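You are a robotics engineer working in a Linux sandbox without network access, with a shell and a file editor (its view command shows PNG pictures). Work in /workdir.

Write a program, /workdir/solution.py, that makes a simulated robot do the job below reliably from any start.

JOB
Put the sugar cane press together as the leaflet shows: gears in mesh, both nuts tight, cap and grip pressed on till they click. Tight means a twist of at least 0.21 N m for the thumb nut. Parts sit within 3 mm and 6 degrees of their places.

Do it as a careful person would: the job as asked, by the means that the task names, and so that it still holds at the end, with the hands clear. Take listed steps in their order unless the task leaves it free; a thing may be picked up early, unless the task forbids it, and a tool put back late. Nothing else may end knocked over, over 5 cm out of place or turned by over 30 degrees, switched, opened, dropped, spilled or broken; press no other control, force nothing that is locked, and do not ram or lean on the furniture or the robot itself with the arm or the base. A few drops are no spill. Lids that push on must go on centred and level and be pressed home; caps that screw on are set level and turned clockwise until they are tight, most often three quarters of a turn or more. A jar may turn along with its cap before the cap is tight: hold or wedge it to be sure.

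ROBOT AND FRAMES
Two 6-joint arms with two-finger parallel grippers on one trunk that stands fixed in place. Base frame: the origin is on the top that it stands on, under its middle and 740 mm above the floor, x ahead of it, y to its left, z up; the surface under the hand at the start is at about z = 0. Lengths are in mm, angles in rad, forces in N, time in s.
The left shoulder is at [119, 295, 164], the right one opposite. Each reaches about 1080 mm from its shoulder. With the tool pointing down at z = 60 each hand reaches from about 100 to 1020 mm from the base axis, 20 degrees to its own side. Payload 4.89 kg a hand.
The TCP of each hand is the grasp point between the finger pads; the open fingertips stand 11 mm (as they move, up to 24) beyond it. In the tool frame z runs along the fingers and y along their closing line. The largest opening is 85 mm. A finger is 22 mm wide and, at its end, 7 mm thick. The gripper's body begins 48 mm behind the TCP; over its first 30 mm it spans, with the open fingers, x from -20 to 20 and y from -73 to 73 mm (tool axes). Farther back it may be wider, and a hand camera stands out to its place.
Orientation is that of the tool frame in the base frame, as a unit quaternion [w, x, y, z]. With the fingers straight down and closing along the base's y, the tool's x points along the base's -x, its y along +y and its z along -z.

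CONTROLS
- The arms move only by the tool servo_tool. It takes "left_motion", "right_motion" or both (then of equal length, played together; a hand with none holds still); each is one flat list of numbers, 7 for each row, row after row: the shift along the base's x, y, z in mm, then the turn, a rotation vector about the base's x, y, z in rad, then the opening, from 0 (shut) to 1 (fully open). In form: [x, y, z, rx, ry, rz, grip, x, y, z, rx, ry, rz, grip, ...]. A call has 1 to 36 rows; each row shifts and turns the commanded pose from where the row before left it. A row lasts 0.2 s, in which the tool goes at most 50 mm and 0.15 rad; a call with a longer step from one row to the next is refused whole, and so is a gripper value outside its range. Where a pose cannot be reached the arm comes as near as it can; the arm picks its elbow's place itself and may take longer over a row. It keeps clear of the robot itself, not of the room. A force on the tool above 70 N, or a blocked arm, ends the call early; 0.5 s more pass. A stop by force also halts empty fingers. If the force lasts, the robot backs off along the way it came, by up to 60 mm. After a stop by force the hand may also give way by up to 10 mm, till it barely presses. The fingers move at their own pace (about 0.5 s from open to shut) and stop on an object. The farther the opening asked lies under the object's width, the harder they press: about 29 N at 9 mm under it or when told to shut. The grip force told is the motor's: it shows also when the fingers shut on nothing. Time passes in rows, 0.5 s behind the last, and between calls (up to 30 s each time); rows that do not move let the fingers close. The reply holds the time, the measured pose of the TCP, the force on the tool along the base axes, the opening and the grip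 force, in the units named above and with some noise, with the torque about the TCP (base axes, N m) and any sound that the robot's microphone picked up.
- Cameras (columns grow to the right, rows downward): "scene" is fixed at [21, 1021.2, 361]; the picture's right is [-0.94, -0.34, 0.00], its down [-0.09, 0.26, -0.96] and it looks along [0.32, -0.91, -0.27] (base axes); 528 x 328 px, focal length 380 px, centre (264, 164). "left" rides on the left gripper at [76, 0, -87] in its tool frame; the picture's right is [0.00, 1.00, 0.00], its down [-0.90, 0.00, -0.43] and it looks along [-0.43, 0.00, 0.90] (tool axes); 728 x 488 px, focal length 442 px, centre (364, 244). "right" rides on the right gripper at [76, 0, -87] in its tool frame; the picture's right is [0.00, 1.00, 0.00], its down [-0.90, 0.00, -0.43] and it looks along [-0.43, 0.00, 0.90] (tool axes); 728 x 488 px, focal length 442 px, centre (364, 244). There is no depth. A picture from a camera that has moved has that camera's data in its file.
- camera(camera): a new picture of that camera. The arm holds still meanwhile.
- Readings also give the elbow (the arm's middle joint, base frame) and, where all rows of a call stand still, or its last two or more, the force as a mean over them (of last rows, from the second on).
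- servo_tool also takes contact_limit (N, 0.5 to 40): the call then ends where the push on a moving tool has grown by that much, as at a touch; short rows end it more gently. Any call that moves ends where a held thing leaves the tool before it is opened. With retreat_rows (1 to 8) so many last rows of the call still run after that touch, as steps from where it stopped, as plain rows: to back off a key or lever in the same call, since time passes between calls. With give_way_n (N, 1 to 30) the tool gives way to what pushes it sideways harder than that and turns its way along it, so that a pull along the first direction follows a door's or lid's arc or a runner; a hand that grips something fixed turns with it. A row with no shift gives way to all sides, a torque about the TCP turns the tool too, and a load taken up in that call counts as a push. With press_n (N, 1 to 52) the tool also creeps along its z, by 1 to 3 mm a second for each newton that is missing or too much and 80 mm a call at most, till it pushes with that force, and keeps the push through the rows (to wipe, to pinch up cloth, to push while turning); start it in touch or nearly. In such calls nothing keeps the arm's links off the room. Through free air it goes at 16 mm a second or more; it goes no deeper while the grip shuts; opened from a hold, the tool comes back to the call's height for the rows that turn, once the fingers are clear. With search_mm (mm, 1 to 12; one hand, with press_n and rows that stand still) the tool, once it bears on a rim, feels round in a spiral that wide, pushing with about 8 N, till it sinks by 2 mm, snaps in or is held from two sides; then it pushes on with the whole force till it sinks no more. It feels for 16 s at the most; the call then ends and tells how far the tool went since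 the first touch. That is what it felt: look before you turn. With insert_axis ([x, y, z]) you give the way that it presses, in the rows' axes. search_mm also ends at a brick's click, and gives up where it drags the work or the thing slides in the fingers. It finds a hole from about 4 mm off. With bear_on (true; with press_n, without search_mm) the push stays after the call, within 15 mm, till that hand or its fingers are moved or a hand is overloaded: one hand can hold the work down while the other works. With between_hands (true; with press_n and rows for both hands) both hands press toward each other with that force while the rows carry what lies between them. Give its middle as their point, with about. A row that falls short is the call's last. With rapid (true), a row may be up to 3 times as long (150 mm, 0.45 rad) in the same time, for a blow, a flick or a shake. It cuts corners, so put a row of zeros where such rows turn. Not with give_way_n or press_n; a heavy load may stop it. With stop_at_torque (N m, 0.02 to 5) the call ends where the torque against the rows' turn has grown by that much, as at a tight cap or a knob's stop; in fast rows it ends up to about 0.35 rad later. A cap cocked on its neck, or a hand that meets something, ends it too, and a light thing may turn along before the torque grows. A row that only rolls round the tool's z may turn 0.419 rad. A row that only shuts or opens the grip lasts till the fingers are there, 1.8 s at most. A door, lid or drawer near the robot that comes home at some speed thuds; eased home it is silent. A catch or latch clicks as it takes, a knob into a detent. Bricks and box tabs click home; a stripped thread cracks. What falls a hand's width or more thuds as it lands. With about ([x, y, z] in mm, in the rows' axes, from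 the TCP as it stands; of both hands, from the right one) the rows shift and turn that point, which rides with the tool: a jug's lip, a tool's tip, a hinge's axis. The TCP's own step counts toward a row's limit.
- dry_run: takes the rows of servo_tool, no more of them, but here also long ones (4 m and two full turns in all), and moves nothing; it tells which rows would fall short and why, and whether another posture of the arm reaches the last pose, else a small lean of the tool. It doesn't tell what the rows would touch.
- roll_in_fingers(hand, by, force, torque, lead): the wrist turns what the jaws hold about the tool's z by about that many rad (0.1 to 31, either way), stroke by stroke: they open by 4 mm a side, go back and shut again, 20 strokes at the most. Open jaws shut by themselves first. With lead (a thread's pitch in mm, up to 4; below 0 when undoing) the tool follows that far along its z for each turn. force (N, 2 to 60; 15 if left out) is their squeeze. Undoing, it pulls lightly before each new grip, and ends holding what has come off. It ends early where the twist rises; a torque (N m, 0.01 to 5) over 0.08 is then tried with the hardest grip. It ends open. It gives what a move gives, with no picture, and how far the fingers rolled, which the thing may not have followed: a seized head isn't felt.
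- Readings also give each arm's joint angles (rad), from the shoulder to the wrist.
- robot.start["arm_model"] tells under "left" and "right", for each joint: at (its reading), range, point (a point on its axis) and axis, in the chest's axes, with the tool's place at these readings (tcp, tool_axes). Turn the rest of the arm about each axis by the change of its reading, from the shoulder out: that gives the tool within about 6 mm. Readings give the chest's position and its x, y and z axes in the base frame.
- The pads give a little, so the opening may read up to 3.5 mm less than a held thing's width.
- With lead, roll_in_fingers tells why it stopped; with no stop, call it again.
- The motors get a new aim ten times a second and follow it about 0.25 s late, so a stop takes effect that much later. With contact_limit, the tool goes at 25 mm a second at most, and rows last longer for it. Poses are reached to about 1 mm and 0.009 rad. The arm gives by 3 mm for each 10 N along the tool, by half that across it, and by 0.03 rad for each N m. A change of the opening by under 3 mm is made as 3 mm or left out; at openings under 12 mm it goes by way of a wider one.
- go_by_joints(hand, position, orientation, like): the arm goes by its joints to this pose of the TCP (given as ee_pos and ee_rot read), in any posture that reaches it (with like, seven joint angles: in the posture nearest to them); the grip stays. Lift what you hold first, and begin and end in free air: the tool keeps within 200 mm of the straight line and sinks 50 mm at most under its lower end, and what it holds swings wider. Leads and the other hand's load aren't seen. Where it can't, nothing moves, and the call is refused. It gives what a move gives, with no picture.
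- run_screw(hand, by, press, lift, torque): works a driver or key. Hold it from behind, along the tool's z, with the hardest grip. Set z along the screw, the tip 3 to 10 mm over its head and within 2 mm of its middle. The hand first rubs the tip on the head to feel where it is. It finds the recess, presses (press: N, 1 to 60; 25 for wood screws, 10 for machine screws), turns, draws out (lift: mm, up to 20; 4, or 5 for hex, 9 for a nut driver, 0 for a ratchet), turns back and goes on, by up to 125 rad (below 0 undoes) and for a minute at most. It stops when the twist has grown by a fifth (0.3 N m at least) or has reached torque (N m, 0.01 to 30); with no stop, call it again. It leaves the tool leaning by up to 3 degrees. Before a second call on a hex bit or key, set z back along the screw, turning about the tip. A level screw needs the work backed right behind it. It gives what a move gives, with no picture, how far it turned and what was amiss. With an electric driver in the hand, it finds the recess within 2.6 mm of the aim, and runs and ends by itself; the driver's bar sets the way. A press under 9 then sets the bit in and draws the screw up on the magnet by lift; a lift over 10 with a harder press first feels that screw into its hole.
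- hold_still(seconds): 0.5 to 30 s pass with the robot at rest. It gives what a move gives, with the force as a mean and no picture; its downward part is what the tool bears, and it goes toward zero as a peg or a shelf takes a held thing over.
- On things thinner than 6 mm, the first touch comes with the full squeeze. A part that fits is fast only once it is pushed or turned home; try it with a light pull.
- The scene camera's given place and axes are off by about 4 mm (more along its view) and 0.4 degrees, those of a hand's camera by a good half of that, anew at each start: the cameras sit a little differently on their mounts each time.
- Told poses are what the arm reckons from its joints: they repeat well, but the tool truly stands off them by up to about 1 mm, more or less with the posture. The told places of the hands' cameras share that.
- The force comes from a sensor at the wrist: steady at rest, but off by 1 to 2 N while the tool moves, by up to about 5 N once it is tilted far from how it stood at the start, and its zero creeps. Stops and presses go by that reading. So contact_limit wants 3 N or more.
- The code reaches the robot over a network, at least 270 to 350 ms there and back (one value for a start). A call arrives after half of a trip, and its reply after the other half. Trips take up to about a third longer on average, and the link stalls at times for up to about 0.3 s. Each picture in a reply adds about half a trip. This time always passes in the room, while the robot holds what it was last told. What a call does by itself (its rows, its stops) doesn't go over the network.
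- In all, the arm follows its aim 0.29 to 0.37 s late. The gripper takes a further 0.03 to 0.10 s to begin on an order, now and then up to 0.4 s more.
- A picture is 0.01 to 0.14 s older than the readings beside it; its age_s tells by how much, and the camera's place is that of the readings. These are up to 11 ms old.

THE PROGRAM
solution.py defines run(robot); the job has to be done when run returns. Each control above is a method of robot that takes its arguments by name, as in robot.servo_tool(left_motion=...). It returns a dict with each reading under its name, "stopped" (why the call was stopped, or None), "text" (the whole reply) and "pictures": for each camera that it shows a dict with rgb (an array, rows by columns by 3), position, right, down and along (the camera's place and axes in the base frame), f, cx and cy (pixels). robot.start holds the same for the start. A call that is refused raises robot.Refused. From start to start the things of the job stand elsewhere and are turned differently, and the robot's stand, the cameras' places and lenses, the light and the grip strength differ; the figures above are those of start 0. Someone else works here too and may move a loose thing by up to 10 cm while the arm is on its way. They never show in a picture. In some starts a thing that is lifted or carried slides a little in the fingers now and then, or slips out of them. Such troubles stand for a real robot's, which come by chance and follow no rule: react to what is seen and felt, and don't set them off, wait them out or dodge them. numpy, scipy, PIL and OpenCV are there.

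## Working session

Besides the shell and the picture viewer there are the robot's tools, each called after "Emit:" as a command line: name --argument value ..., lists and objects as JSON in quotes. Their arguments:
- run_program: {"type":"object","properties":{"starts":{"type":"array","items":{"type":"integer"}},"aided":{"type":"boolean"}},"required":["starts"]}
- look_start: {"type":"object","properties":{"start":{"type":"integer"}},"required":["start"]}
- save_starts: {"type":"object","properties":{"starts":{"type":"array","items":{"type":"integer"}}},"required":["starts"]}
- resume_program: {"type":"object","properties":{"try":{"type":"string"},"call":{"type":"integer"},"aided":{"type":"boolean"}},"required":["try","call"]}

Start 0 reads:
time_s: 0.0
left_ee_pos: [427.6, 445.9, 305.6]
left_ee_rot: [0.0, 0.0, 1.0, 0.0]
left_ft_force: [0.0, 0.0, 0.0]
left_moment: [0.0, 0.0, 0.0]
left_opening: 85.1
left_grip_force: 0.0
left_joint angles: [-0.442, -0.356, 0.0, 1.965, 1.607, 1.571, -0.443]
left_elbow: [-70.9, 350.1, 561.9]
right_ee_pos: [558.5, -52.8, 321.2]
right_ee_rot: [0.0, 0.0, 1.0, 0.0]
right_ft_force: [0.0, 0.0, 0.0]
right_moment: [0.0, 0.0, 0.0]
right_opening: 85.1
right_grip_force: 0.1
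right_joint angles: [0.417, 0.269, 0.0, 1.33, 1.599, 1.571, 0.417]
right_elbow: [159.8, -367.9, 574.0]
chest position: [0.1, 0.1, 164.1]
chest axes: [[1.0, 0.0, 0.0], [0.0, 1.0, 0.0], [0.0, 0.0, 1.0]]
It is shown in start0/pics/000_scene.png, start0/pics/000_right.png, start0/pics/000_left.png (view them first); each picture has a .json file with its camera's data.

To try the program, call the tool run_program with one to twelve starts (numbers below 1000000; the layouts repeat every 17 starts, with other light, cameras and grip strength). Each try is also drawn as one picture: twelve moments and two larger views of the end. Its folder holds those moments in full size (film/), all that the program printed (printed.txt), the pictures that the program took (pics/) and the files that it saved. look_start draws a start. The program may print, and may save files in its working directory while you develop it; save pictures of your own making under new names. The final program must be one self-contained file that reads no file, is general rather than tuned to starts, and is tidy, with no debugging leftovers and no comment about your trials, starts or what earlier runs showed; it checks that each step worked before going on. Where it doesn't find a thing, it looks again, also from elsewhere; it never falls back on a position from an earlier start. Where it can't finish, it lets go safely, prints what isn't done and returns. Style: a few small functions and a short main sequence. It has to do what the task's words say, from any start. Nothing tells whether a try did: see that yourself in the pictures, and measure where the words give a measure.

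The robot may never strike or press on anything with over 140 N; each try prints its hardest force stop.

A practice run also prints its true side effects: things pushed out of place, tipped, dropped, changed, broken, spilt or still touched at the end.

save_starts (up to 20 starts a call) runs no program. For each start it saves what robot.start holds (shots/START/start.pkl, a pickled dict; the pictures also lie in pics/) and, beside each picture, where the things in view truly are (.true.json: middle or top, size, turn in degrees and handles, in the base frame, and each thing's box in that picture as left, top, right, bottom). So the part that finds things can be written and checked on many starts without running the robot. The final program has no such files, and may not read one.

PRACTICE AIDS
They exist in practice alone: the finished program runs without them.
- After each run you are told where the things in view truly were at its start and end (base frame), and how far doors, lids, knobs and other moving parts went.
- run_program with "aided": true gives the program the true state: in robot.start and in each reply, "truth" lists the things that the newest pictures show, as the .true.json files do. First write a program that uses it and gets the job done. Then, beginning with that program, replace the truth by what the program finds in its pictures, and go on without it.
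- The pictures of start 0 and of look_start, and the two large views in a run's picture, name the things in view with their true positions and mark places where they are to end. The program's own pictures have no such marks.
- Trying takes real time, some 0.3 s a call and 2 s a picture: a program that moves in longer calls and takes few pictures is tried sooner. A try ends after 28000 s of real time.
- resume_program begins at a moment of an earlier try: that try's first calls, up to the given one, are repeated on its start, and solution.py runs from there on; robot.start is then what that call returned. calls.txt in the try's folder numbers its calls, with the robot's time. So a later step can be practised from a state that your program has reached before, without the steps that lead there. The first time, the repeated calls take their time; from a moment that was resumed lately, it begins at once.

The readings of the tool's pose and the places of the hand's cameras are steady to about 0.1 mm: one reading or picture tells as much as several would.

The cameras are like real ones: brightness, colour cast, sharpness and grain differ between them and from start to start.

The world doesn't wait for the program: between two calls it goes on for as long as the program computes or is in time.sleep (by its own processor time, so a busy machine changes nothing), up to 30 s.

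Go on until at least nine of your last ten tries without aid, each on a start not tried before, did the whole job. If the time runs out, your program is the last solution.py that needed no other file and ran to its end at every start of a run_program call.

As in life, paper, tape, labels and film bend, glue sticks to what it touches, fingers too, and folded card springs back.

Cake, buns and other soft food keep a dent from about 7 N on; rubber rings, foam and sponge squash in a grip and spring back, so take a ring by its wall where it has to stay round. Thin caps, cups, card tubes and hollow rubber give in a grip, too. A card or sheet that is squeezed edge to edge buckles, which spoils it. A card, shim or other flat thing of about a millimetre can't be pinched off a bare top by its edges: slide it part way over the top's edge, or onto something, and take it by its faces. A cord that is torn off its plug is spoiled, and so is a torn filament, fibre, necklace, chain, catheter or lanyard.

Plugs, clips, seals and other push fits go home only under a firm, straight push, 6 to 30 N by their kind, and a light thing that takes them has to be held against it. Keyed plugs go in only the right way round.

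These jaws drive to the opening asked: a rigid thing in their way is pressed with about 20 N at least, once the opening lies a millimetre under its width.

```bash
cd /workdir; ls -laR . | head -60; for f in start0/pics/*.json; do echo $f; cat $f; echo; done; nproc; free -g; python3 -V
```

```text
.:
total 16
drwxr-xr-x  4 agent agent 4096 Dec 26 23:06 .
drwxr-xr-x 22 root  root  4096 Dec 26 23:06 ..
drwxr-xr-x  2 agent agent 4096 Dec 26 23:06 pics
drwxr-xr-x  3 agent agent 4096 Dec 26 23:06 start0

./pics:
total 8
drwxr-xr-x 2 agent agent 4096 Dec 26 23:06 .
drwxr-xr-x 4 agent agent 4096 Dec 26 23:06 ..

./start0:
total 12
drwxr-xr-x 3 agent agent 4096 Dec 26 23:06 .
drwxr-xr-x 4 agent agent 4096 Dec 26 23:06 ..
drwxr-xr-x 2 agent agent 4096 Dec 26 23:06 pics

./start0/pics:
total 1180
drwxr-xr-x 2 agent agent   4096 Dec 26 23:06 .
drwxr-xr-x 3 agent agent   4096 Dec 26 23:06 ..
-rw-r--r-- 1 agent agent    192 Jan  1  1970 000_left.json
-rw-r--r-- 1 agent agent 445553 Jan  1  1970 000_left.png
-rw-r--r-- 1 agent agent    191 Jan  1  1970 000_right.json
-rw-r--r-- 1 agent agent 444347 Jan  1  1970 000_right.png
-rw-r--r-- 1 agent agent    194 Jan  1  1970 000_scene.json
-rw-r--r-- 1 agent agent 290844 Jan  1  1970 000_scene.png
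start0/pics/000_left.json
{"position": [351.9, 445.6, 392.4], "right": [0.0018, 1.0, 0.0004], "down": [0.9033, -0.0018, 0.4291], "along": [0.4291, -0.0003, -0.9033], "f": 442.1, "cx": 364.0, "cy": 244.0, "age_s": 0.02}
start0/pics/000_right.json
{"position": [483.2, -52.3, 407.5], "right": [0.0016, 1.0, 0.0003], "down": [0.903, -0.0016, 0.4295], "along": [0.4295, -0.0004, -0.903], "f": 442.1, "cx": 364.0, "cy": 244.0, "age_s": 0.041}
start0/pics/000_scene.json
{"position": [21.0, 1021.2, 361.0], "right": [-0.9418, -0.3361, 0.0], "down": [-0.091, 0.255, -0.9626], "along": [0.3236, -0.9066, -0.2708], "f": 379.7, "cx": 264.0, "cy": 164.0, "age_s": 0.042}
2
               total        used        free      shared  buff/cache   available
Mem:               3           0           3           0           0           3
Swap:              0           0           0
Python 3.13.15
```

View /workdir/start0/pics/000_scene.png

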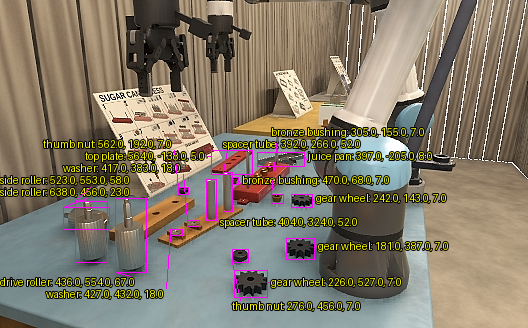

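View /workdir/start0/pics/000_right.png

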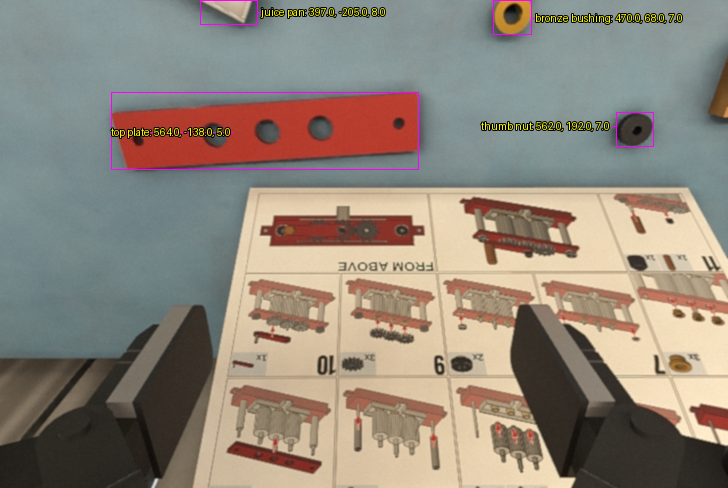

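View /workdir/start0/pics/000_left.png

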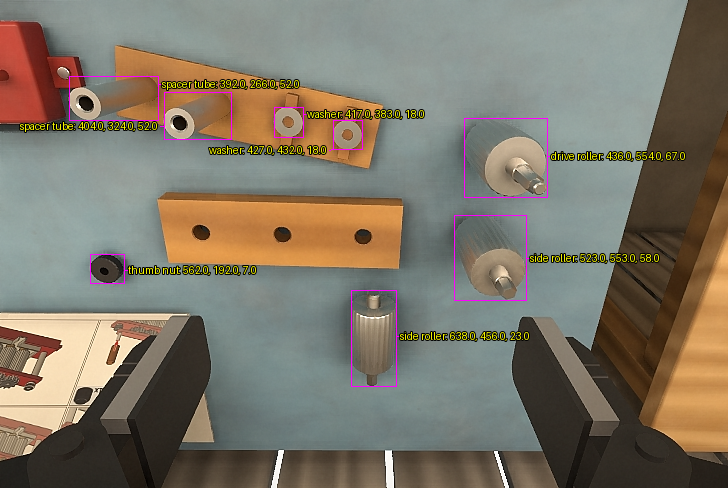

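Emit:
save_starts --starts '[0,1,2,3,4,5,6,7,8,9,10,11,12,13,14,15,16]'

```text
shots/0: start.pkl, pics/000_scene.true.json, pics/000_right.true.json, pics/000_left.true.json
shots/1: start.pkl, pics/000_scene.true.json, pics/000_right.true.json, pics/000_left.true.json
shots/2: start.pkl, pics/000_scene.true.json, pics/000_right.true.json, pics/000_left.true.json
shots/3: start.pkl, pics/000_scene.true.json, pics/000_right.true.json, pics/000_left.true.json
shots/4: start.pkl, pics/000_scene.true.json, pics/000_right.true.json, pics/000_left.true.json
shots/5: start.pkl, pics/000_scene.true.json, pics/000_right.true.json, pics/000_left.true.json
shots/6: start.pkl, pics/000_scene.true.json, pics/000_right.true.json, pics/000_left.true.json
shots/7: start.pkl, pics/000_scene.true.json, pics/000_right.true.json, pics/000_left.true.json
shots/8: start.pkl, pics/000_scene.true.json, pics/000_right.true.json, pics/000_left.true.json
shots/9: start.pkl, pics/000_scene.true.json, pics/000_right.true.json, pics/000_left.true.json
shots/10: start.pkl, pics/000_scene.true.json, pics/000_right.true.json, pics/000_left.true.json
shots/11: start.pkl, pics/000_scene.true.json, pics/000_right.true.json, pics/000_left.true.json
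shots/12: start.pkl, pics/000_scene.true.json, pics/000_right.true.json, pics/000_left.true.json
shots/13: start.pkl, pics/000_scene.true.json, pics/000_right.true.json, pics/000_left.true.json
shots/14: start.pkl, pics/000_scene.true.json, pics/000_right.true.json, pics/000_left.true.json
shots/15: start.pkl, pics/000_scene.true.json, pics/000_right.true.json, pics/000_left.true.json
shots/16: start.pkl, pics/000_scene.true.json, pics/000_right.true.json, pics/000_left.true.json
```

Emit:
look_start --start 1

```text
time_s: 0.0
left_ee_pos: [547.0, 123.3, 354.4]
left_ee_rot: [0.001, 0.0, 1.0, -0.001]
left_ft_force: [0.0, 0.0, 0.0]
left_moment: [0.0, 0.0, 0.0]
left_opening: 85.3
left_grip_force: 0.1
left_joint angles: [0.309, 0.147, 0.0, 1.395, 1.543, 1.569, 0.309]
left_elbow: [117.1, 393.9, 584.9]
right_ee_pos: [530.9, -341.2, 363.7]
right_ee_rot: [0.0, 0.001, 1.0, 0.001]
right_ft_force: [0.0, 0.0, 0.0]
right_moment: [0.0, 0.0, 0.0]
right_opening: 85.3
right_grip_force: 0.0
right_joint angles: [-0.12, -0.079, 0.0, 1.604, 1.524, 1.569, -0.119]
right_elbow: [28.1, -409.1, 588.0]
chest position: [-0.0, -0.0, 164.0]
chest axes: [[1.0, -0.0002, 0.0], [0.0002, 1.0, 0.0], [0.0, 0.0, 1.0]]
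pictures: runs/002_start1/pics/000_scene.png, runs/002_start1/pics/000_right.png, runs/002_start1/pics/000_left.png
```

```bash
cd /workdir; for f in shots/0/pics/*.true.json; do echo $f; python3 -c "
import json,sys
d=json.load(open('$f'))
for t in (d if isinstance(d,list) else d.items()): print(t)
"; done; python3 -c "
import pickle
s=pickle.load(open('shots/0/start.pkl','rb'))
for k,v in s.items():
    if k!='pictures': print(k,v)
"
```

```text
shots/0/pics/000_left.true.json
('time_s', 0.0)
('things', [{'name': 'juice pan', 'centre': [397.0, -205.0, 8.0], 'size': [176.0, 91.0, 15.0], 'yaw': -117.0, 'tilt': 0, 'foot_top_z': [0.0, 15.0]}, {'name': 'side roller', 'centre': [638.0, 456.0, 23.0], 'size': [46.0, 46.0, 116.0], 'yaw': 90.0, 'tilt': 90, 'foot_top_z': [-8.0, 53.0], 'box': [351, 290, 396, 386]}, {'name': 'drive roller', 'centre': [436.0, 554.0, 67.0], 'size': [46.0, 46.0, 134.0], 'yaw': -92.0, 'tilt': 0, 'foot_top_z': [0.0, 134.0], 'box': [464, 118, 547, 197]}, {'name': 'side roller', 'centre': [523.0, 553.0, 58.0], 'size': [46.0, 46.0, 116.0], 'yaw': 20.0, 'tilt': 0, 'foot_top_z': [0.0, 116.0], 'box': [454, 215, 526, 300]}, {'name': 'spacer tube', 'centre': [404.0, 324.0, 52.0], 'size': [20.0, 19.0, 89.0], 'yaw': -102.0, 'tilt': 0, 'foot_top_z': [8.0, 97.0], 'box': [164, 92, 231, 139]}, {'name': 'washer', 'centre': [427.0, 432.0, 18.0], 'size': [24.0, 23.0, 2.0], 'yaw': -102.0, 'tilt': 0, 'foot_top_z': [17.0, 19.0], 'box': [333, 120, 362, 149]}, {'name': 'spacer tube', 'centre': [392.0, 266.0, 52.0], 'size': [20.0, 19.0, 89.0], 'yaw': -102.0, 'tilt': 0, 'foot_top_z': [8.0, 97.0], 'box': [69, 76, 158, 120]}, {'name': 'washer', 'centre': [417.0, 383.0, 18.0], 'size': [24.0, 23.0, 2.0], 'yaw': -102.0, 'tilt': 0, 'foot_top_z': [17.0, 19.0], 'box': [274, 107, 303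, 137]}, {'name': 'top plate', 'centre': [564.0, -138.0, 5.0], 'size': [270.0, 50.0, 10.0], 'yaw': -86.0, 'tilt': 0, 'foot_top_z': [0.0, 10.0]}, {'name': 'bronze bushing', 'centre': [470.0, 68.0, 7.0], 'size': [29.0, 29.0, 14.0], 'yaw': 144.0, 'tilt': 0, 'foot_top_z': [0.0, 14.0]}, {'name': 'gear wheel', 'centre': [226.0, 527.0, 7.0], 'size': [55.0, 55.0, 14.0], 'yaw': 0.0, 'tilt': 0, 'foot_top_z': [0.0, 14.0]}, {'name': 'bronze bushing', 'centre': [305.0, 155.0, 7.0], 'size': [29.0, 29.0, 14.0], 'yaw': 64.0, 'tilt': 0, 'foot_top_z': [0.0, 14.0]}, {'name': 'gear wheel', 'centre': [181.0, 387.0, 7.0], 'size': [55.0, 55.0, 14.0], 'yaw': 120.0, 'tilt': 0, 'foot_top_z': [0.0, 14.0]}, {'name': 'gear wheel', 'centre': [242.0, 143.0, 7.0], 'size': [55.0, 55.0, 14.0], 'yaw': 91.0, 'tilt': 0, 'foot_top_z': [0.0, 14.0]}, {'name': 'thumb nut', 'centre': [276.0, 456.0, 7.0], 'size': [28.0, 28.0, 14.0], 'yaw': -33.0, 'tilt': 0, 'foot_top_z': [0.0, 14.0]}, {'name': 'thumb nut', 'centre': [562.0, 192.0, 7.0], 'size': [28.0, 28.0, 14.0], 'yaw': -62.0, 'tilt': 0, 'foot_top_z': [0.0, 14.0], 'box': [90, 254, 124, 283]}])
shots/0/pics/000_right.true.json
('time_s', 0.0)
('things', [{'name': 'juice pan', 'centre': [397.0, -205.0, 8.0], 'size': [176.0, 91.0, 15.0], 'yaw': -117.0, 'tilt': 0, 'foot_top_z': [0.0, 15.0], 'box': [200, 0, 257, 24]}, {'name': 'side roller', 'centre': [638.0, 456.0, 23.0], 'size': [46.0, 46.0, 116.0], 'yaw': 90.0, 'tilt': 90, 'foot_top_z': [-8.0, 53.0]}, {'name': 'drive roller', 'centre': [436.0, 554.0, 67.0], 'size': [46.0, 46.0, 134.0], 'yaw': -92.0, 'tilt': 0, 'foot_top_z': [0.0, 134.0]}, {'name': 'side roller', 'centre': [523.0, 553.0, 58.0], 'size': [46.0, 46.0, 116.0], 'yaw': 20.0, 'tilt': 0, 'foot_top_z': [0.0, 116.0]}, {'name': 'spacer tube', 'centre': [404.0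, 324.0, 52.0], 'size': [20.0, 19.0, 89.0], 'yaw': -102.0, 'tilt': 0, 'foot_top_z': [8.0, 97.0]}, {'name': 'washer', 'centre': [427.0, 432.0, 18.0], 'size': [24.0, 23.0, 2.0], 'yaw': -102.0, 'tilt': 0, 'foot_top_z': [17.0, 19.0]}, {'name': 'spacer tube', 'centre': [392.0, 266.0, 52.0], 'size': [20.0, 19.0, 89.0], 'yaw': -102.0, 'tilt': 0, 'foot_top_z': [8.0, 97.0]}, {'name': 'washer', 'centre': [417.0, 383.0, 18.0], 'size': [24.0, 23.0, 2.0], 'yaw': -102.0, 'tilt': 0, 'foot_top_z': [17.0, 19.0]}, {'name': 'top plate', 'centre': [564.0, -138.0, 5.0], 'size': [270.0, 50.0, 10.0], 'yaw': -86.0, 'tilt': 0, 'foot_top_z': [0.0, 10.0], 'box': [111, 92, 418, 169]}, {'name': 'bronze bushing', 'centre': [470.0, 68.0, 7.0], 'size': [29.0, 29.0, 14.0], 'yaw': 144.0, 'tilt': 0, 'foot_top_z': [0.0, 14.0], 'box': [493, 0, 531, 34]}, {'name': 'gear wheel', 'centre': [226.0, 527.0, 7.0], 'size': [55.0, 55.0, 14.0], 'yaw': 0.0, 'tilt': 0, 'foot_top_z': [0.0, 14.0]}, {'name': 'bronze bushing', 'centre': [305.0, 155.0, 7.0], 'size': [29.0, 29.0, 14.0], 'yaw': 64.0, 'tilt': 0, 'foot_top_z': [0.0, 14.0]}, {'name': 'gear wheel', 'centre': [181.0, 387.0, 7.0], 'size': [55.0, 55.0, 14.0], 'yaw': 120.0, 'tilt': 0, 'foot_top_z': [0.0, 14.0]}, {'name': 'gear wheel', 'centre': [242.0, 143.0, 7.0], 'size': [55.0, 55.0, 14.0], 'yaw': 91.0, 'tilt': 0, 'foot_top_z': [0.0, 14.0]}, {'name': 'thumb nut', 'centre': [276.0, 456.0, 7.0], 'size': [28.0, 28.0, 14.0], 'yaw': -33.0, 'tilt': 0, 'foot_top_z': [0.0, 14.0]}, {'name': 'thumb nut', 'centre': [562.0, 192.0, 7.0], 'size': [28.0, 28.0, 14.0], 'yaw': -62.0, 'tilt': 0, 'foot_top_z': [0.0, 14.0], 'box': [616, 112, 653, 146]}])
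shots/0/pics/000_scene.true.json
('time_s', 0.0)
('things', [{'name': 'juice pan', 'centre': [397.0, -205.0, 8.0], 'size': [176.0, 91.0, 15.0], 'yaw': -117.0, 'tilt': 0, 'foot_top_z': [0.0, 15.0], 'box': [257, 152, 304, 166]}, {'name': 'side roller', 'centre': [638.0, 456.0, 23.0], 'size': [46.0, 46.0, 116.0], 'yaw': 90.0, 'tilt': 90, 'foot_top_z': [-8.0, 53.0], 'box': [63, 207, 109, 229]}, {'name': 'drive roller', 'centre': [436.0, 554.0, 67.0], 'size': [46.0, 46.0, 134.0], 'yaw': -92.0, 'tilt': 0, 'foot_top_z': [0.0, 134.0], 'box': [115, 198, 146, 272]}, {'name': 'side roller', 'centre': [523.0, 553.0, 58.0], 'size': [46.0, 46.0, 116.0], 'yaw': 20.0, 'tilt': 0, 'foot_top_z': [0.0, 116.0], 'box': [75, 201, 107, 262]}, {'name': 'spacer tube', 'centre': [404.0, 324.0, 52.0], 'size': [20.0, 19.0, 89.0], 'yaw': -102.0, 'tilt': 0, 'foot_top_z': [8.0, 97.0], 'box': [206, 179, 216, 220]}, {'name': 'washer', 'centre': [427.0, 432.0, 18.0], 'size': [24.0, 23.0, 2.0], 'yaw': -102.0, 'tilt': 0, 'foot_top_z': [17.0, 19.0], 'box': [170, 229, 182, 235]}, {'name': 'spacer tube', 'centre': [392.0, 266.0, 52.0], 'size': [20.0, 19.0, 89.0], 'yaw': -102.0, 'tilt': 0, 'foot_top_z': [8.0, 97.0], 'box': [223, 172, 232, 211]}, {'name': 'washer', 'centre': [417.0, 383.0, 18.0], 'size': [24.0, 23.0, 2.0], 'yaw': -102.0, 'tilt': 0, 'foot_top_z': [17.0, 19.0], 'box': [187, 220, 199, 226]}, {'name': 'top plate', 'centre': [564.0, -138.0, 5.0], 'size': [270.0, 50.0, 10.0], 'yaw': -86.0, 'tilt': 0, 'foot_top_z': [0.0, 10.0], 'box': [211, 150, 252, 174]}, {'name': 'bronze bushing', 'centre': [470.0, 68.0, 7.0], 'size': [29.0, 29.0, 14.0], 'yaw': 144.0, 'tilt': 0, 'foot_top_z': [0.0, 14.0], 'box': [231, 177, 238, 184]}, {'name': 'gear wheel', 'centre': [226.0, 527.0, 7.0], 'size': [55.0, 55.0, 14.0],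 'yaw': 0.0, 'tilt': 0, 'foot_top_z': [0.0, 14.0], 'box': [234, 270, 267, 297]}, {'name': 'bronze bushing', 'centre': [305.0, 155.0, 7.0], 'size': [29.0, 29.0, 14.0], 'yaw': 64.0, 'tilt': 0, 'foot_top_z': [0.0, 14.0], 'box': [271, 194, 283, 203]}, {'name': 'gear wheel', 'centre': [181.0, 387.0, 7.0], 'size': [55.0, 55.0, 14.0], 'yaw': 120.0, 'tilt': 0, 'foot_top_z': [0.0, 14.0], 'box': [286, 238, 314, 259]}, {'name': 'gear wheel', 'centre': [242.0, 143.0, 7.0], 'size': [55.0, 55.0, 14.0], 'yaw': 91.0, 'tilt': 0, 'foot_top_z': [0.0, 14.0], 'box': [291, 194, 312, 207]}, {'name': 'thumb nut', 'centre': [276.0, 456.0, 7.0], 'size': [28.0, 28.0, 14.0], 'yaw': -33.0, 'tilt': 0, 'foot_top_z': [0.0, 14.0], 'box': [232, 249, 248, 262]}, {'name': 'thumb nut', 'centre': [562.0, 192.0, 7.0], 'size': [28.0, 28.0, 14.0], 'yaw': -62.0, 'tilt': 0, 'foot_top_z': [0.0, 14.0], 'box': [178, 187, 188, 194]}])
stopped None
text time_s: 0.0
left_ee_pos: [427.6, 445.9, 305.6]
left_ee_rot: [0.0, 0.0, 1.0, 0.0]
left_ft_force: [0.0, 0.0, 0.0]
left_moment: [0.0, 0.0, 0.0]
left_opening: 85.1
left_grip_force: 0.0
left_joint angles: [-0.442, -0.356, 0.0, 1.965, 1.607, 1.571, -0.443]
left_elbow: [-70.9, 350.1, 561.9]
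right_ee_pos: [558.5, -52.8, 321.2]
right_ee_rot: [0.0, 0.0, 1.0, 0.0]
right_ft_force: [0.0, 0.0, 0.0]
right_moment: [0.0, 0.0, 0.0]
right_opening: 85.1
right_grip_force: 0.1
right_joint angles: [0.417, 0.269, 0.0, 1.33, 1.599, 1.571, 0.417]
right_elbow: [159.8, -367.9, 574.0]
chest position: [0.1, 0.1, 164.1]
chest axes: [[1.0, 0.0, 0.0], [0.0, 1.0, 0.0], [0.0, 0.0, 1.0]]
time_s 0.0
left_ee_pos [427.6, 445.9, 305.6]
left_ee_rot [0.0, 0.0, 1.0, 0.0]
left_ft_force [0.0, 0.0, 0.0]
left_moment [0.0, 0.0, 0.0]
left_opening 85.1
left_grip_force 0.0
left_joint angles [-0.442, -0.356, 0.0, 1.965, 1.607, 1.571, -0.443]
left_elbow [-70.9, 350.1, 561.9]
right_ee_pos [558.5, -52.8, 321.2]
right_ee_rot [0.0, 0.0, 1.0, 0.0]
right_ft_force [0.0, 0.0, 0.0]
right_moment [0.0, 0.0, 0.0]
right_opening 85.1
right_grip_force 0.1
right_joint angles [0.417, 0.269, 0.0, 1.33, 1.599, 1.571, 0.417]
right_elbow [159.8, -367.9, 574.0]
chest position [0.1, 0.1, 164.1]
chest axes [[1.0, 0.0, 0.0], [0.0, 1.0, 0.0], [0.0, 0.0, 1.0]]
arm_model {'left': {'at': [-0.44244, -0.35675, 0.0, 1.96472, 1.60762, 1.57062, -0.44314], 'range': [[-2.96706, 2.96706], [-1.65806, 1.95477], [0.0, 0.0], [0.03491, 2.86234], [-1.15192, 4.76475], [-2.96706, 2.96706], [-3.05433, 3.05433]], 'point': [[60.0, 420.0, 0.0], [119.1, 295.3, 0.0], [119.1, 295.3, 0.0], [-71.1, 350.1, 398.3], [282.9, 517.8, 383.7], [337.2, 403.1, 383.7], [427.6, 445.8, 283.7]], 'axis': [[0.0, 0.0, -1.0], [-0.4281, 0.9037, 0.0], [0.0, 0.0, 0.0], [-0.4281, 0.9037, 0.0], [0.4281, -0.9037, 0.0], [0.9037, 0.4281, -0.0002], [0.0001, 0.0003, 1.0]], 'slides': [False, False, False, False, False, False, False], 'tcp': [427.6, 445.8, 141.6], 'tool_axes': [[-1.0, 0.0008, 0.0001], [0.0008, 1.0, -0.0003], [-0.0001, -0.0003, -1.0]]}, 'right': {'at': [0.41696, 0.26861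, 0.0, 1.32959, 1.59855, 1.57167, 0.41766], 'range': [[-2.96706, 2.96706], [-1.65806, 1.95477], [0.0, 0.0], [0.03491, 2.86234], [-1.15192, 4.76475], [-2.96706, 2.96706], [-3.05433, 3.05433]], 'point': [[60.0, -420.0, 0.0], [4.1, -293.8, 0.0], [4.1, -293.8, 0.0], [160.3, -367.9, 409.8], [518.6, -209.2, 399.0], [467.1, -93.1, 399.0], [558.6, -52.6, 299.1]], 'axis': [[0.0, 0.0, 1.0], [-0.405, 0.9143, 0.0], [0.0, 0.0, 0.0], [-0.405, 0.9143, 0.0], [0.405, -0.9143, 0.0], [-0.9143, -0.405, -0.0003], [0.0006, -0.0006, -1.0]], 'slides': [False, False, False, False, False, False, False], 'tcp': [558.7, -52.7, 157.0], 'tool_axes': [[-1.0, 0.0006, -0.0006], [0.0006, 1.0, -0.0006], [0.0006, -0.0006, -1.0]]}}
```

View /workdir/runs/002_start1/pics/000_scene.png

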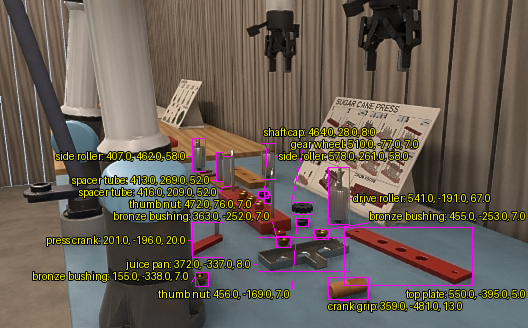

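View /workdir/runs/002_start1/pics/000_right.png

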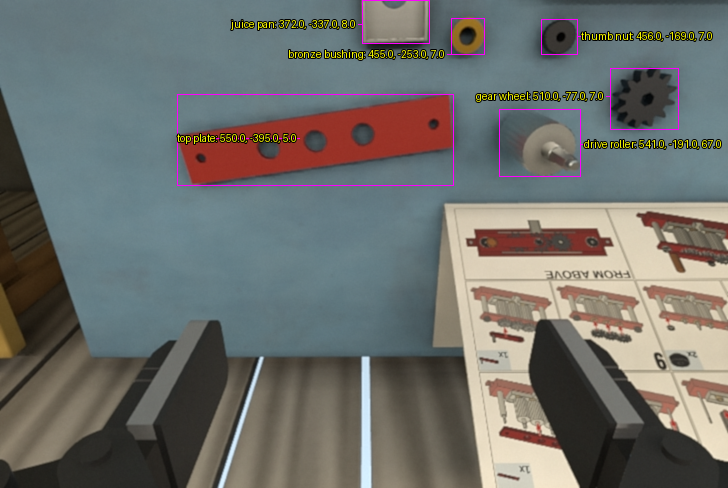

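View /workdir/runs/002_start1/pics/000_left.png

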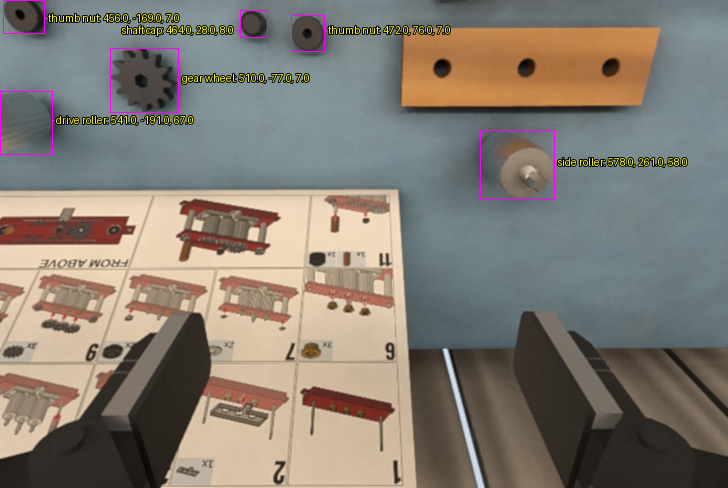

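```bash
cd /workdir; python3 -c "
import json,pickle
for s in range(17):
    d=json.load(open(f'shots/{s}/pics/000_scene.true.json'))
    st=pickle.load(open(f'shots/{s}/start.pkl','rb'))
    print('==',s,st['left_ee_pos'],st['right_ee_pos'],st['pictures']['scene']['position'],st['pictures']['left']['f'],st['pictures']['right']['f'],st['pictures']['left']['rgb'].shape)
    print('; '.join(f\"{t['name'][:9]} {t['centre'][0]:.0f},{t['centre'][1]:.0f},{t['centre'][2]:.0f} t{t['tilt']}\" for t in sorted(d['things'],key=lambda t:t['name'])))
"; python3 -c "
import json
seen={}
for s in range(17):
    d=json.load(open(f'/workdir/shots/{s}/pics/000_scene.true.json'))
    for t in d['things']:
        seen.setdefault((t['name'],tuple(t['size']),t['tilt']),t)
for k,v in sorted(seen.items()): print(v)
"
```

```text
== 0 [427.6, 445.9, 305.6] [558.5, -52.8, 321.2] [  21.  1021.2  361. ] 442.1 442.1 (488, 728, 3)
bronze bu 470,68,7 t0; bronze bu 305,155,7 t0; drive rol 436,554,67 t0; gear whee 226,527,7 t0; gear whee 181,387,7 t0; gear whee 242,143,7 t0; juice pan 397,-205,8 t0; side roll 638,456,23 t90; side roll 523,553,58 t0; spacer tu 404,324,52 t0; spacer tu 392,266,52 t0; thumb nut 276,456,7 t0; thumb nut 562,192,7 t0; top plate 564,-138,5 t0; washer 427,432,18 t0; washer 417,383,18 t0
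== 1 [547.0, 123.3, 354.4] [530.9, -341.2, 363.7] [  -48.6 -1025.8   366.6] 442.1 442.1 (488, 728, 3)
bronze bu 455,-253,7 t0; bronze bu 363,-252,7 t0; bronze bu 155,-338,7 t0; crank gri 359,-481,13 t90; drive rol 541,-191,67 t0; gear whee 510,-77,7 t0; juice pan 372,-337,8 t0; press cra 201,-196,20 t0; shaft cap 464,28,8 t0; side roll 407,462,58 t0; side roll 578,261,58 t0; spacer tu 413,269,52 t0; spacer tu 416,209,52 t0; thumb nut 472,76,7 t0; thumb nut 456,-169,7 t0; top plate 550,-395,5 t0
== 2 [547.4, 123.4, 337.0] [538.9, -269.5, 341.6] [  91.6   85.2 1140.1] 442.1 442.1 (488, 728, 3)
bronze bu 285,-114,7 t0; bronze bu 291,8,7 t0; bronze bu 485,43,7 t0; drive rol 142,143,67 t0; gear whee 234,208,7 t0; gear whee 559,77,7 t0; gear whee 496,-51,7 t0; juice pan 430,-351,8 t0; press cra 102,-151,20 t0; side roll 680,388,58 t0; side roll 177,63,58 t0; spacer tu 341,335,52 t0; spacer tu 348,276,52 t0; top plate 567,-297,5 t0; washer 330,445,18 t0; washer 335,395,18 t0
== 3 [384.1, -55.7, 375.7] [423.1, -478.6, 343.1] [104.1 778.9 574.7] 442.1 442.1 (488, 728, 3)
bronze bu 238,-63,7 t0; bronze bu 563,-256,7 t0; bronze bu 443,-154,7 t0; drive rol 584,136,67 t0; gear whee 134,298,7 t0; gear whee 308,55,7 t0; gear whee 164,-109,7 t0; juice pan 368,-462,8 t0; press cra 180,-563,20 t0; side roll 554,-74,58 t0; side roll 269,172,58 t0; spacer tu 400,163,52 t0; spacer tu 405,103,52 t0; top plate 540,-436,5 t0; washer 391,273,18 t0; washer 395,223,18 t0
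== 4 [533.1, 292.6, 404.0] [530.7, -183.0, 321.2] [  62.3 -973.1  487.5] 442.1 442.1 (488, 728, 3)
bronze bu 565,-193,7 t0; bronze bu 510,-30,7 t0; bronze bu 348,-227,7 t0; crank gri 615,-433,13 t90; drive rol 477,-98,67 t0; gear whee 500,526,7 t0; gear whee 291,299,7 t0; gear whee 134,249,7 t0; juice pan 230,-415,8 t0; press cra 259,-292,20 t0; side roll 260,384,23 t90; side roll 521,35,58 t0; spacer tu 393,284,52 t0; spacer tu 389,224,52 t0; thumb nut 486,152,7 t0; top plate 470,-316,5 t0
== 5 [471.6, -55.0, 410.8] [540.6, -567.6, 344.9] [-91.8 935.2 454.8] 442.1 442.1 (488, 728, 3)
bronze bu 448,-71,7 t0; bronze bu 306,38,7 t0; bronze bu 555,-225,7 t0; drive rol 579,253,67 t0; gear whee 235,365,7 t0; gear whee 611,155,7 t0; juice pan 329,-405,8 t0; press cra 292,-207,20 t0; side roll 268,274,58 t0; side roll 545,-19,58 t0; spacer tu 363,180,52 t0; spacer tu 351,121,52 t0; thumb nut 231,211,7 t0; top plate 582,-509,5 t0; washer 384,288,18 t0; washer 375,239,18 t0
== 6 [547.1, 126.8, 355.8] [519.7, -210.9, 329.1] [ -10.6 -979.1  591.1] 442.1 442.1 (488, 728, 3)
bronze bu 272,28,7 t0; bronze bu 266,-467,7 t0; crank gri 247,-132,13 t90; drive rol 579,313,67 t0; gear whee 276,443,7 t0; gear whee 287,329,7 t0; gear whee 298,100,7 t0; juice pan 388,-390,8 t0; press cra 270,-60,20 t0; side roll 528,-76,58 t0; side roll 539,6,58 t0; spacer tu 390,239,52 t0; spacer tu 384,179,52 t0; thumb nut 165,97,7 t0; thumb nut 462,-129,7 t0; top plate 578,-412,5 t0
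== 7 [532.7, 177.0, 326.4] [543.8, -248.7, 363.4] [ 169.1 1005.4  449.2] 442.1 442.1 (488, 728, 3)
bronze bu 545,-5,7 t0; bronze bu 212,-149,7 t0; bronze bu 501,-160,7 t0; drive rol 155,62,67 t0; gear whee 434,487,7 t0; gear whee 229,344,7 t0; gear whee 493,96,7 t0; juice pan 413,-364,8 t0; press cra 270,-51,20 t0; side roll 701,268,58 t0; side roll 601,307,58 t0; spacer tu 403,239,52 t0; spacer tu 417,181,52 t0; top plate 526,-332,5 t0; washer 377,346,18 t0; washer 389,297,18 t0
== 8 [526.6, 297.0, 377.8] [451.9, -144.7, 406.2] [-153.6 -923.6  611.4] 442.1 442.1 (488, 728, 3)
bronze bu 457,32,7 t0; bronze bu 342,-240,7 t0; bronze bu 312,53,7 t0; crank gri 188,-363,13 t90; drive rol 580,201,23 t90; gear whee 288,204,7 t0; gear whee 282,290,7 t0; press cra 413,-342,20 t0; shaft cap 276,-294,8 t0; side roll 299,398,58 t0; side roll 527,103,58 t0; spacer tu 395,381,52 t0; spacer tu 402,321,52 t0; thumb nut 219,89,7 t0; thumb nut 354,-180,7 t0; top plate 577,-332,5 t0
== 9 [512.1, 229.8, 360.2] [578.0, -293.1, 382.4] [ 18.2 923.8 598.2] 442.1 442.1 (488, 728, 3)
bronze bu 191,143,7 t0; crank gri 174,-256,13 t90; drive rol 439,157,67 t0; gear whee 219,423,7 t0; gear whee 176,293,7 t0; gear whee 405,57,7 t0; juice pan 352,-270,8 t0; press cra 227,-462,20 t0; side roll 272,528,58 t0; side roll 485,315,58 t0; spacer tu 311,297,52 t0; spacer tu 313,237,52 t0; thumb nut 357,-35,7 t0; top plate 448,-232,5 t0; washer 306,407,18 t0; washer 308,357,18 t0
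== 10 [501.6, 422.1, 332.2] [558.5, -52.6, 344.0] [  69.  1118.2  598.3] 442.1 442.1 (488, 728, 3)
bronze bu 226,399,7 t0; bronze bu 346,-104,7 t0; bronze bu 247,221,7 t0; drive rol 493,44,67 t0; gear whee 465,663,7 t0; gear whee 240,320,7 t0; gear whee 451,305,7 t0; press cra 520,159,20 t0; side roll 323,320,58 t0; side roll 559,265,58 t0; spacer tu 323,470,52 t0; spacer tu 330,410,52 t0; thumb nut 485,237,7 t0; top plate 475,-146,5 t0; washer 310,579,18 t0; washer 316,529,18 t0
== 11 [499.6, 254.9, 321.7] [602.6, -293.1, 328.4] [-310.1 1043.   748. ] 442.1 442.1 (488, 728, 3)
bronze bu 503,106,7 t0; bronze bu 410,-106,7 t0; bronze bu 179,-210,7 t0; drive rol 590,361,67 t0; gear whee 218,440,7 t0; gear whee 417,200,7 t0; juice pan 404,-254,8 t0; press cra 86,-171,20 t0; side roll 563,456,58 t0; side roll 229,131,58 t0; spacer tu 326,333,52 t0; spacer tu 324,273,52 t0; thumb nut 446,5,7 t0; top plate 504,-248,5 t0; washer 329,443,18 t0; washer 328,393,18 t0
== 12 [455.2, 327.4, 410.8] [557.5, -63.1, 363.3] [  64.  1110.6  541.4] 442.1 442.1 (488, 728, 3)
bronze bu 275,195,7 t0; bronze bu 230,6,7 t0; drive rol 180,357,67 t0; gear whee 304,380,7 t0; gear whee 305,599,7 t0; gear whee 144,34,7 t0; juice pan 414,-208,8 t0; side roll 628,291,23 t90; side roll 583,436,58 t0; spacer tu 393,371,52 t0; spacer tu 392,311,52 t0; thumb nut 507,158,7 t0; thumb nut 500,50,7 t0; top plate 613,-336,5 t0; washer 394,481,18 t0; washer 393,431,18 t0
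== 13 [466.7, 84.0, 385.1] [536.0, -370.2, 390.2] [134.6 904.4 399.7] 442.1 442.1 (488, 728, 3)
bronze bu 497,-111,7 t0; bronze bu 473,-14,7 t0; bronze bu 491,-219,7 t0; drive rol 468,79,67 t0; gear whee 303,223,7 t0; gear whee 170,291,7 t0; gear whee 146,86,7 t0; juice pan 413,-387,8 t0; press cra 164,-332,20 t0; side roll 600,241,58 t0; side roll 701,254,58 t0; spacer tu 407,272,52 t0; spacer tu 420,213,52 t0; top plate 539,-398,5 t0; washer 385,380,18 t0; washer 395,331,18 t0
== 14 [471.2, 57.0, 394.4] [588.1, -487.3, 334.5] [134.1 969.4 463.7] 442.1 442.1 (488, 728, 3)
bronze bu 274,-204,7 t0; bronze bu 149,-1,7 t0; bronze bu 435,-277,7 t0; drive rol 483,93,67 t0; gear whee 240,160,7 t0; gear whee 158,227,7 t0; gear whee 201,-137,7 t0; juice pan 276,-371,8 t0; press cra 524,-179,20 t0; side roll 621,366,23 t90; side roll 350,479,58 t0; spacer tu 357,233,52 t0; spacer tu 357,173,52 t0; top plate 305,-566,5 t0; washer 358,343,18 t0; washer 358,293,18 t0
== 15 [541.0, 148.2, 328.0] [515.1, -221.8, 380.4] [  -70.8 -1047.5   400.4] 442.1 442.1 (488, 728, 3)
bronze bu 444,-236,7 t0; bronze bu 174,-342,7 t0; bronze bu 261,-109,7 t0; crank gri 210,-266,13 t90; drive rol 575,376,67 t0; gear whee 450,462,7 t0; gear whee 512,5,7 t0; juice pan 362,-377,8 t0; leaflet 714,-36,133 t0; press cra 285,-525,20 t0; roller ho 500,270,10 t0; side roll 574,253,58 t0; spacer tu 400,241,52 t0; spacer tu 390,181,52 t0; thumb nut 486,-87,7 t0; top plate 578,-452,5 t0
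== 16 [499.7, 254.7, 310.8] [514.3, -224.4, 358.6] [  48.1 1016.   417.5] 442.1 442.1 (488, 728, 3)
bronze bu 223,-169,7 t0; bronze bu 478,-29,7 t0; bronze bu 293,16,7 t0; drive rol 499,103,67 t0; gear whee 277,518,7 t0; gear whee 216,232,7 t0; gear whee 215,322,7 t0; juice pan 428,-314,8 t0; press cra 218,-284,20 t0; side roll 635,315,58 t0; side roll 228,153,58 t0; spacer tu 395,367,52 t0; spacer tu 391,308,52 t0; top plate 536,-237,5 t0; washer 402,477,18 t0; washer 399,427,18 t0
{'name': 'bronze bushing', 'centre': [470.0, 68.0, 7.0], 'size': [29.0, 29.0, 14.0], 'yaw': 144.0, 'tilt': 0, 'foot_top_z': [0.0, 14.0], 'box': [231, 177, 238, 184]}
{'name': 'crank grip', 'centre': [359.0, -481.0, 13.0], 'size': [25.0, 25.0, 62.0], 'yaw': 177.0, 'tilt': 90, 'foot_top_z': [0.0, 25.0], 'box': [328, 277, 368, 299]}
{'name': 'drive roller', 'centre': [436.0, 554.0, 67.0], 'size': [46.0, 46.0, 134.0], 'yaw': -92.0, 'tilt': 0, 'foot_top_z': [0.0, 134.0], 'box': [115, 198, 146, 272]}
{'name': 'drive roller', 'centre': [580.0, 201.0, 23.0], 'size': [46.0, 46.0, 134.0], 'yaw': -159.0, 'tilt': 90, 'foot_top_z': [-4.0, 49.0], 'box': [286, 136, 319, 153]}
{'name': 'gear wheel', 'centre': [226.0, 527.0, 7.0], 'size': [55.0, 55.0, 14.0], 'yaw': 0.0, 'tilt': 0, 'foot_top_z': [0.0, 14.0], 'box': [234, 270, 267, 297]}
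{'name': 'juice pan', 'centre': [397.0, -205.0, 8.0], 'size': [176.0, 91.0, 15.0], 'yaw': -117.0, 'tilt': 0, 'foot_top_z': [0.0, 15.0], 'box': [257, 152, 304, 166]}
{'name': 'leaflet', 'centre': [714.0, -36.0, 133.0], 'size': [420.0, 193.0, 265.0], 'yaw': -90.0, 'tilt': 0, 'foot_top_z': [0.0, 265.0], 'box': [238, 84, 372, 204]}
{'name': 'press crank', 'centre': [201.0, -196.0, 20.0], 'size': [130.0, 30.0, 40.0], 'yaw': 30.0, 'tilt': 0, 'foot_top_z': [0.0, 40.0], 'box': [192, 222, 223, 257]}
{'name': 'roller holder', 'centre': [500.0, 270.0, 10.0], 'size': [220.0, 64.0, 20.0], 'yaw': -90.0, 'tilt': 0, 'foot_top_z': [0.0, 20.0], 'box': [176, 152, 218, 174]}
{'name': 'shaft cap', 'centre': [464.0, 28.0, 8.0], 'size': [21.0, 21.0, 16.0], 'yaw': -166.0, 'tilt': 0, 'foot_top_z': [0.0, 16.0], 'box': [264, 195, 271, 203]}
{'name': 'side roller', 'centre': [523.0, 553.0, 58.0], 'size': [46.0, 46.0, 116.0], 'yaw': 20.0, 'tilt': 0, 'foot_top_z': [0.0, 116.0], 'box': [75, 201, 107, 262]}
{'name': 'side roller', 'centre': [638.0, 456.0, 23.0], 'size': [46.0, 46.0, 116.0], 'yaw': 90.0, 'tilt': 90, 'foot_top_z': [-8.0, 53.0], 'box': [63, 207, 109, 229]}
{'name': 'spacer tube', 'centre': [404.0, 324.0, 52.0], 'size': [20.0, 19.0, 89.0], 'yaw': -102.0, 'tilt': 0, 'foot_top_z': [8.0, 97.0], 'box': [206, 179, 216, 220]}
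{'name': 'thumb nut', 'centre': [276.0, 456.0, 7.0], 'size': [28.0, 28.0, 14.0], 'yaw': -33.0, 'tilt': 0, 'foot_top_z': [0.0, 14.0], 'box': [232, 249, 248, 262]}
{'name': 'top plate', 'centre': [564.0, -138.0, 5.0], 'size': [270.0, 50.0, 10.0], 'yaw': -86.0, 'tilt': 0, 'foot_top_z': [0.0, 10.0], 'box': [211, 150, 252, 174]}
{'name': 'washer', 'centre': [427.0, 432.0, 18.0], 'size': [24.0, 23.0, 2.0], 'yaw': -102.0, 'tilt': 0, 'foot_top_z': [17.0, 19.0], 'box': [170, 229, 182, 235]}
```

```bash
cd /workdir; python3 -c "
from PIL import Image
ims=[Image.open(f'shots/{s}/pics/000_scene.png') for s in range(17)]
print([i.size for i in ims])
W,H=ims[0].size
o=Image.new('RGB',(W*3,H*3))
for k in range(9): o.paste(ims[k],((k%3)*W,(k//3)*H))
o.save('pics/m1.png')
"; pip list 2>/dev/null
```

```text
[(528, 328), (528, 328), (528, 328), (528, 328), (528, 328), (528, 328), (528, 328), (528, 328), (528, 328), (528, 328), (528, 328), (528, 328), (528, 328), (528, 328), (528, 328), (528, 328), (528, 328)]
```

View /workdir/pics/m1.png

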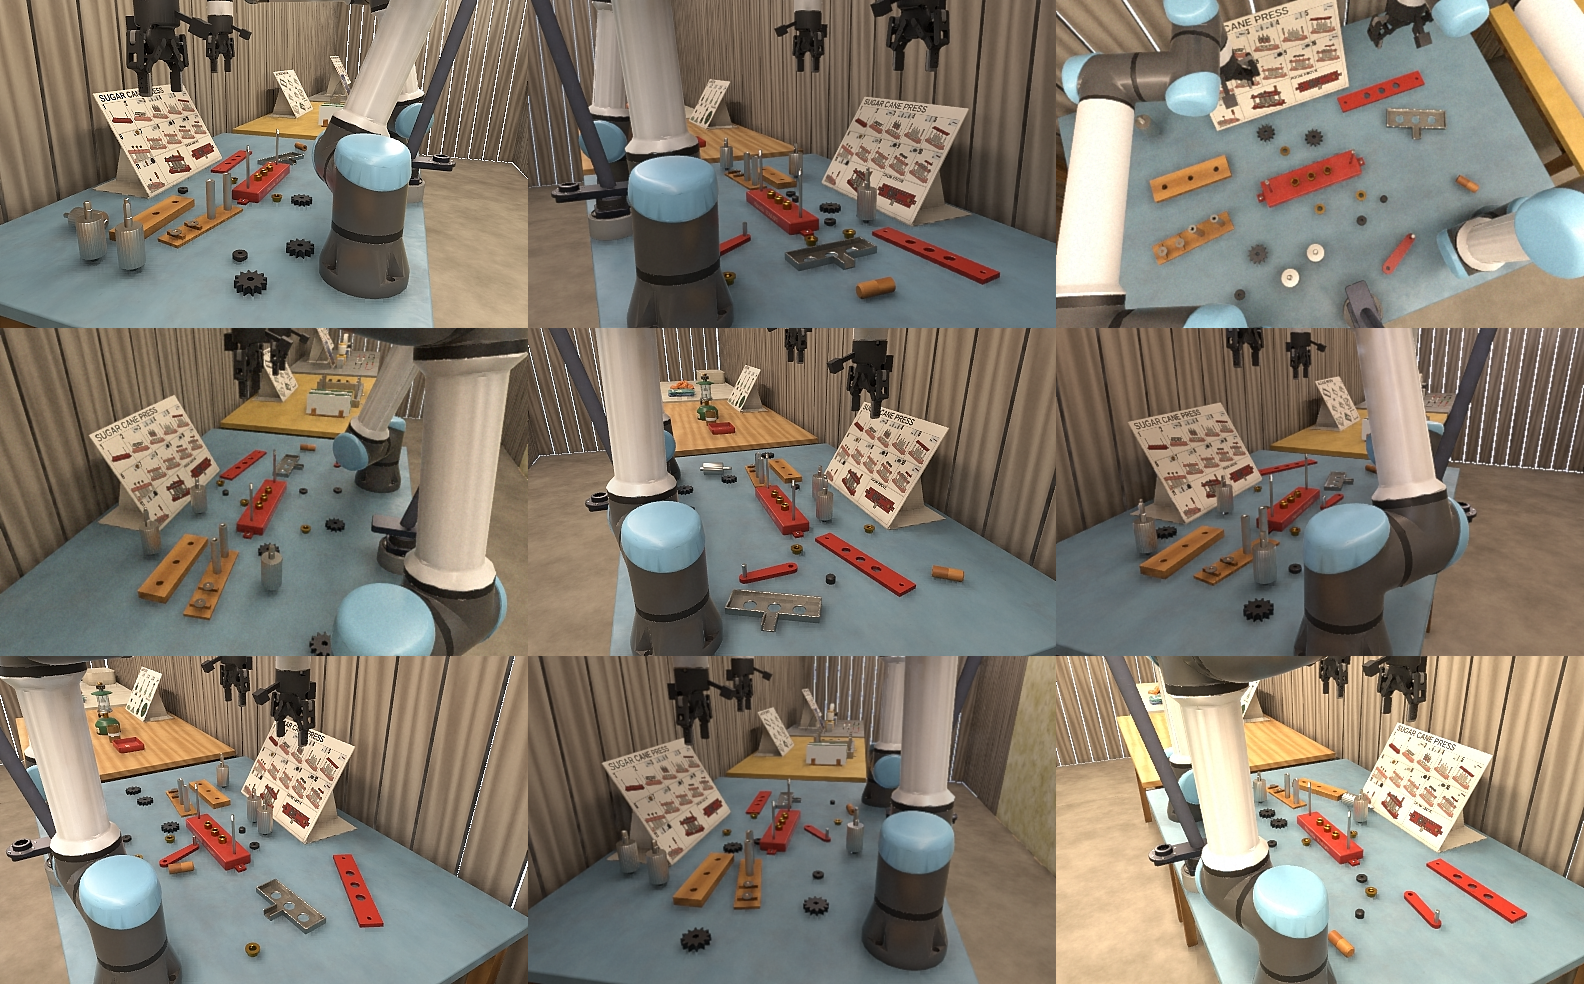

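```bash
cd /workdir; python3 -c "
import numpy,scipy,cv2,PIL
print(numpy.__version__,scipy.__version__,cv2.__version__,PIL.__version__)
import pkgutil
print([m.name for m in pkgutil.iter_modules() if 'site-packages' in str(m.module_finder)])
"; which gcc g++ cc; lscpu | head -20
```

```text
2.3.5 1.16.1 4.12.0 12.3.0
['OpenGL', 'PIL', 'absl', 'etils', 'fsspec', 'glfw', 'importlib_resources', 'mujoco', 'numpy', 'scipy', 'typing_extensions', 'zipp']which: no gcc in (/usr/local/sbin:/usr/local/bin:/usr/sbin:/usr/bin:/sbin:/bin)
which: no g++ in (/usr/local/sbin:/usr/local/bin:/usr/sbin:/usr/bin:/sbin:/bin)
which: no cc in (/usr/local/sbin:/usr/local/bin:/usr/sbin:/usr/bin:/sbin:/bin)
bash: lscpu: command not found
```

```bash
mkdir -p /workdir/dev; cd /workdir; cat > dev/explib.py <<'EOF'
import numpy as np, pickle, json
from scipy.spatial.transform import Rotation as Rot
DOWN = np.array([[-1.,0,0],[0,1,0],[0,0,-1]])
def Rz(a): return Rot.from_rotvec([0,0,a]).as_matrix()
def Ry(a): return Rot.from_rotvec([0,a,0]).as_matrix()
def Rx(a): return Rot.from_rotvec([a,0,0]).as_matrix()
def qmat(q): return Rot.from_quat([q[1],q[2],q[3],q[0]]).as_matrix()
class Bot:
    def __init__(s, robot):
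        s.r=robot; s.last=robot.start; s.grip={'left':1.,'right':1.}; s.n=0
    def pose(s,h): return np.array(s.last[h+'_ee_pos'],float), qmat(s.last[h+'_ee_rot'])
    def go(s,h,p,R=None,g=None,step=45,**kw):
        p0,R0=s.pose(h)
        if R is None: R=R0
        if g is not None: s.grip[h]=g
        d=np.array(p)-p0; w=Rot.from_matrix(R@R0.T).as_rotvec()
        n=int(max(1,np.ceil(np.linalg.norm(d)/step),np.ceil(np.linalg.norm(w)/0.14)))
        row=list(d/n)+list(w/n)+[s.grip[h]]
        while n>0:
            k=min(n,36); n-=k
            s.last=s.r.servo_tool(**{h+'_motion':[float(v) for v in row*k]},**kw)
        e=s.pose(h)[0]-p
        print('go',h,np.round(p,1),'err',np.round(e,2),'t',s.last['time_s'],s.last['stopped'],list(s.last['pictures']))
        return s.last
    def pic(s,h,name):
        r=s.r.camera(camera=h)
        pickle.dump(r,open(f'{name}.pkl','wb'))
        return r
EOF
cat dev/explib.py > solution.py; cat >> solution.py <<'EOF'
def run(robot):
    b=Bot(robot)
    print(robot.start.get('truth'))
    b.go('left',[400,500,350],DOWN)
    r=b.go('right',[450,-50,350],DOWN)
    print(r['text'])
    R=Ry(-np.radians(37))@DOWN
    cam=np.array([76,0,-87.])
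    n=np.array([-0.89,0,0.45]); up=np.array([0.45,0,0.89])
    c=np.array([690,65,133.])
    b.go('right',c+n*330-R@cam,R)
    r=b.pic('right','leaf'); print(r['text'])
    k=0
    for v in (130,40,-40):
        for y in (-130,0,130):
            b.go('right',c+n*190+up*v+[0,y,0]-R@cam,R)
            b.pic('right',f'leaf{k}'); k+=1
    b.go('right',[450,-50,350],DOWN)
EOF
```

```text
(no output)
```

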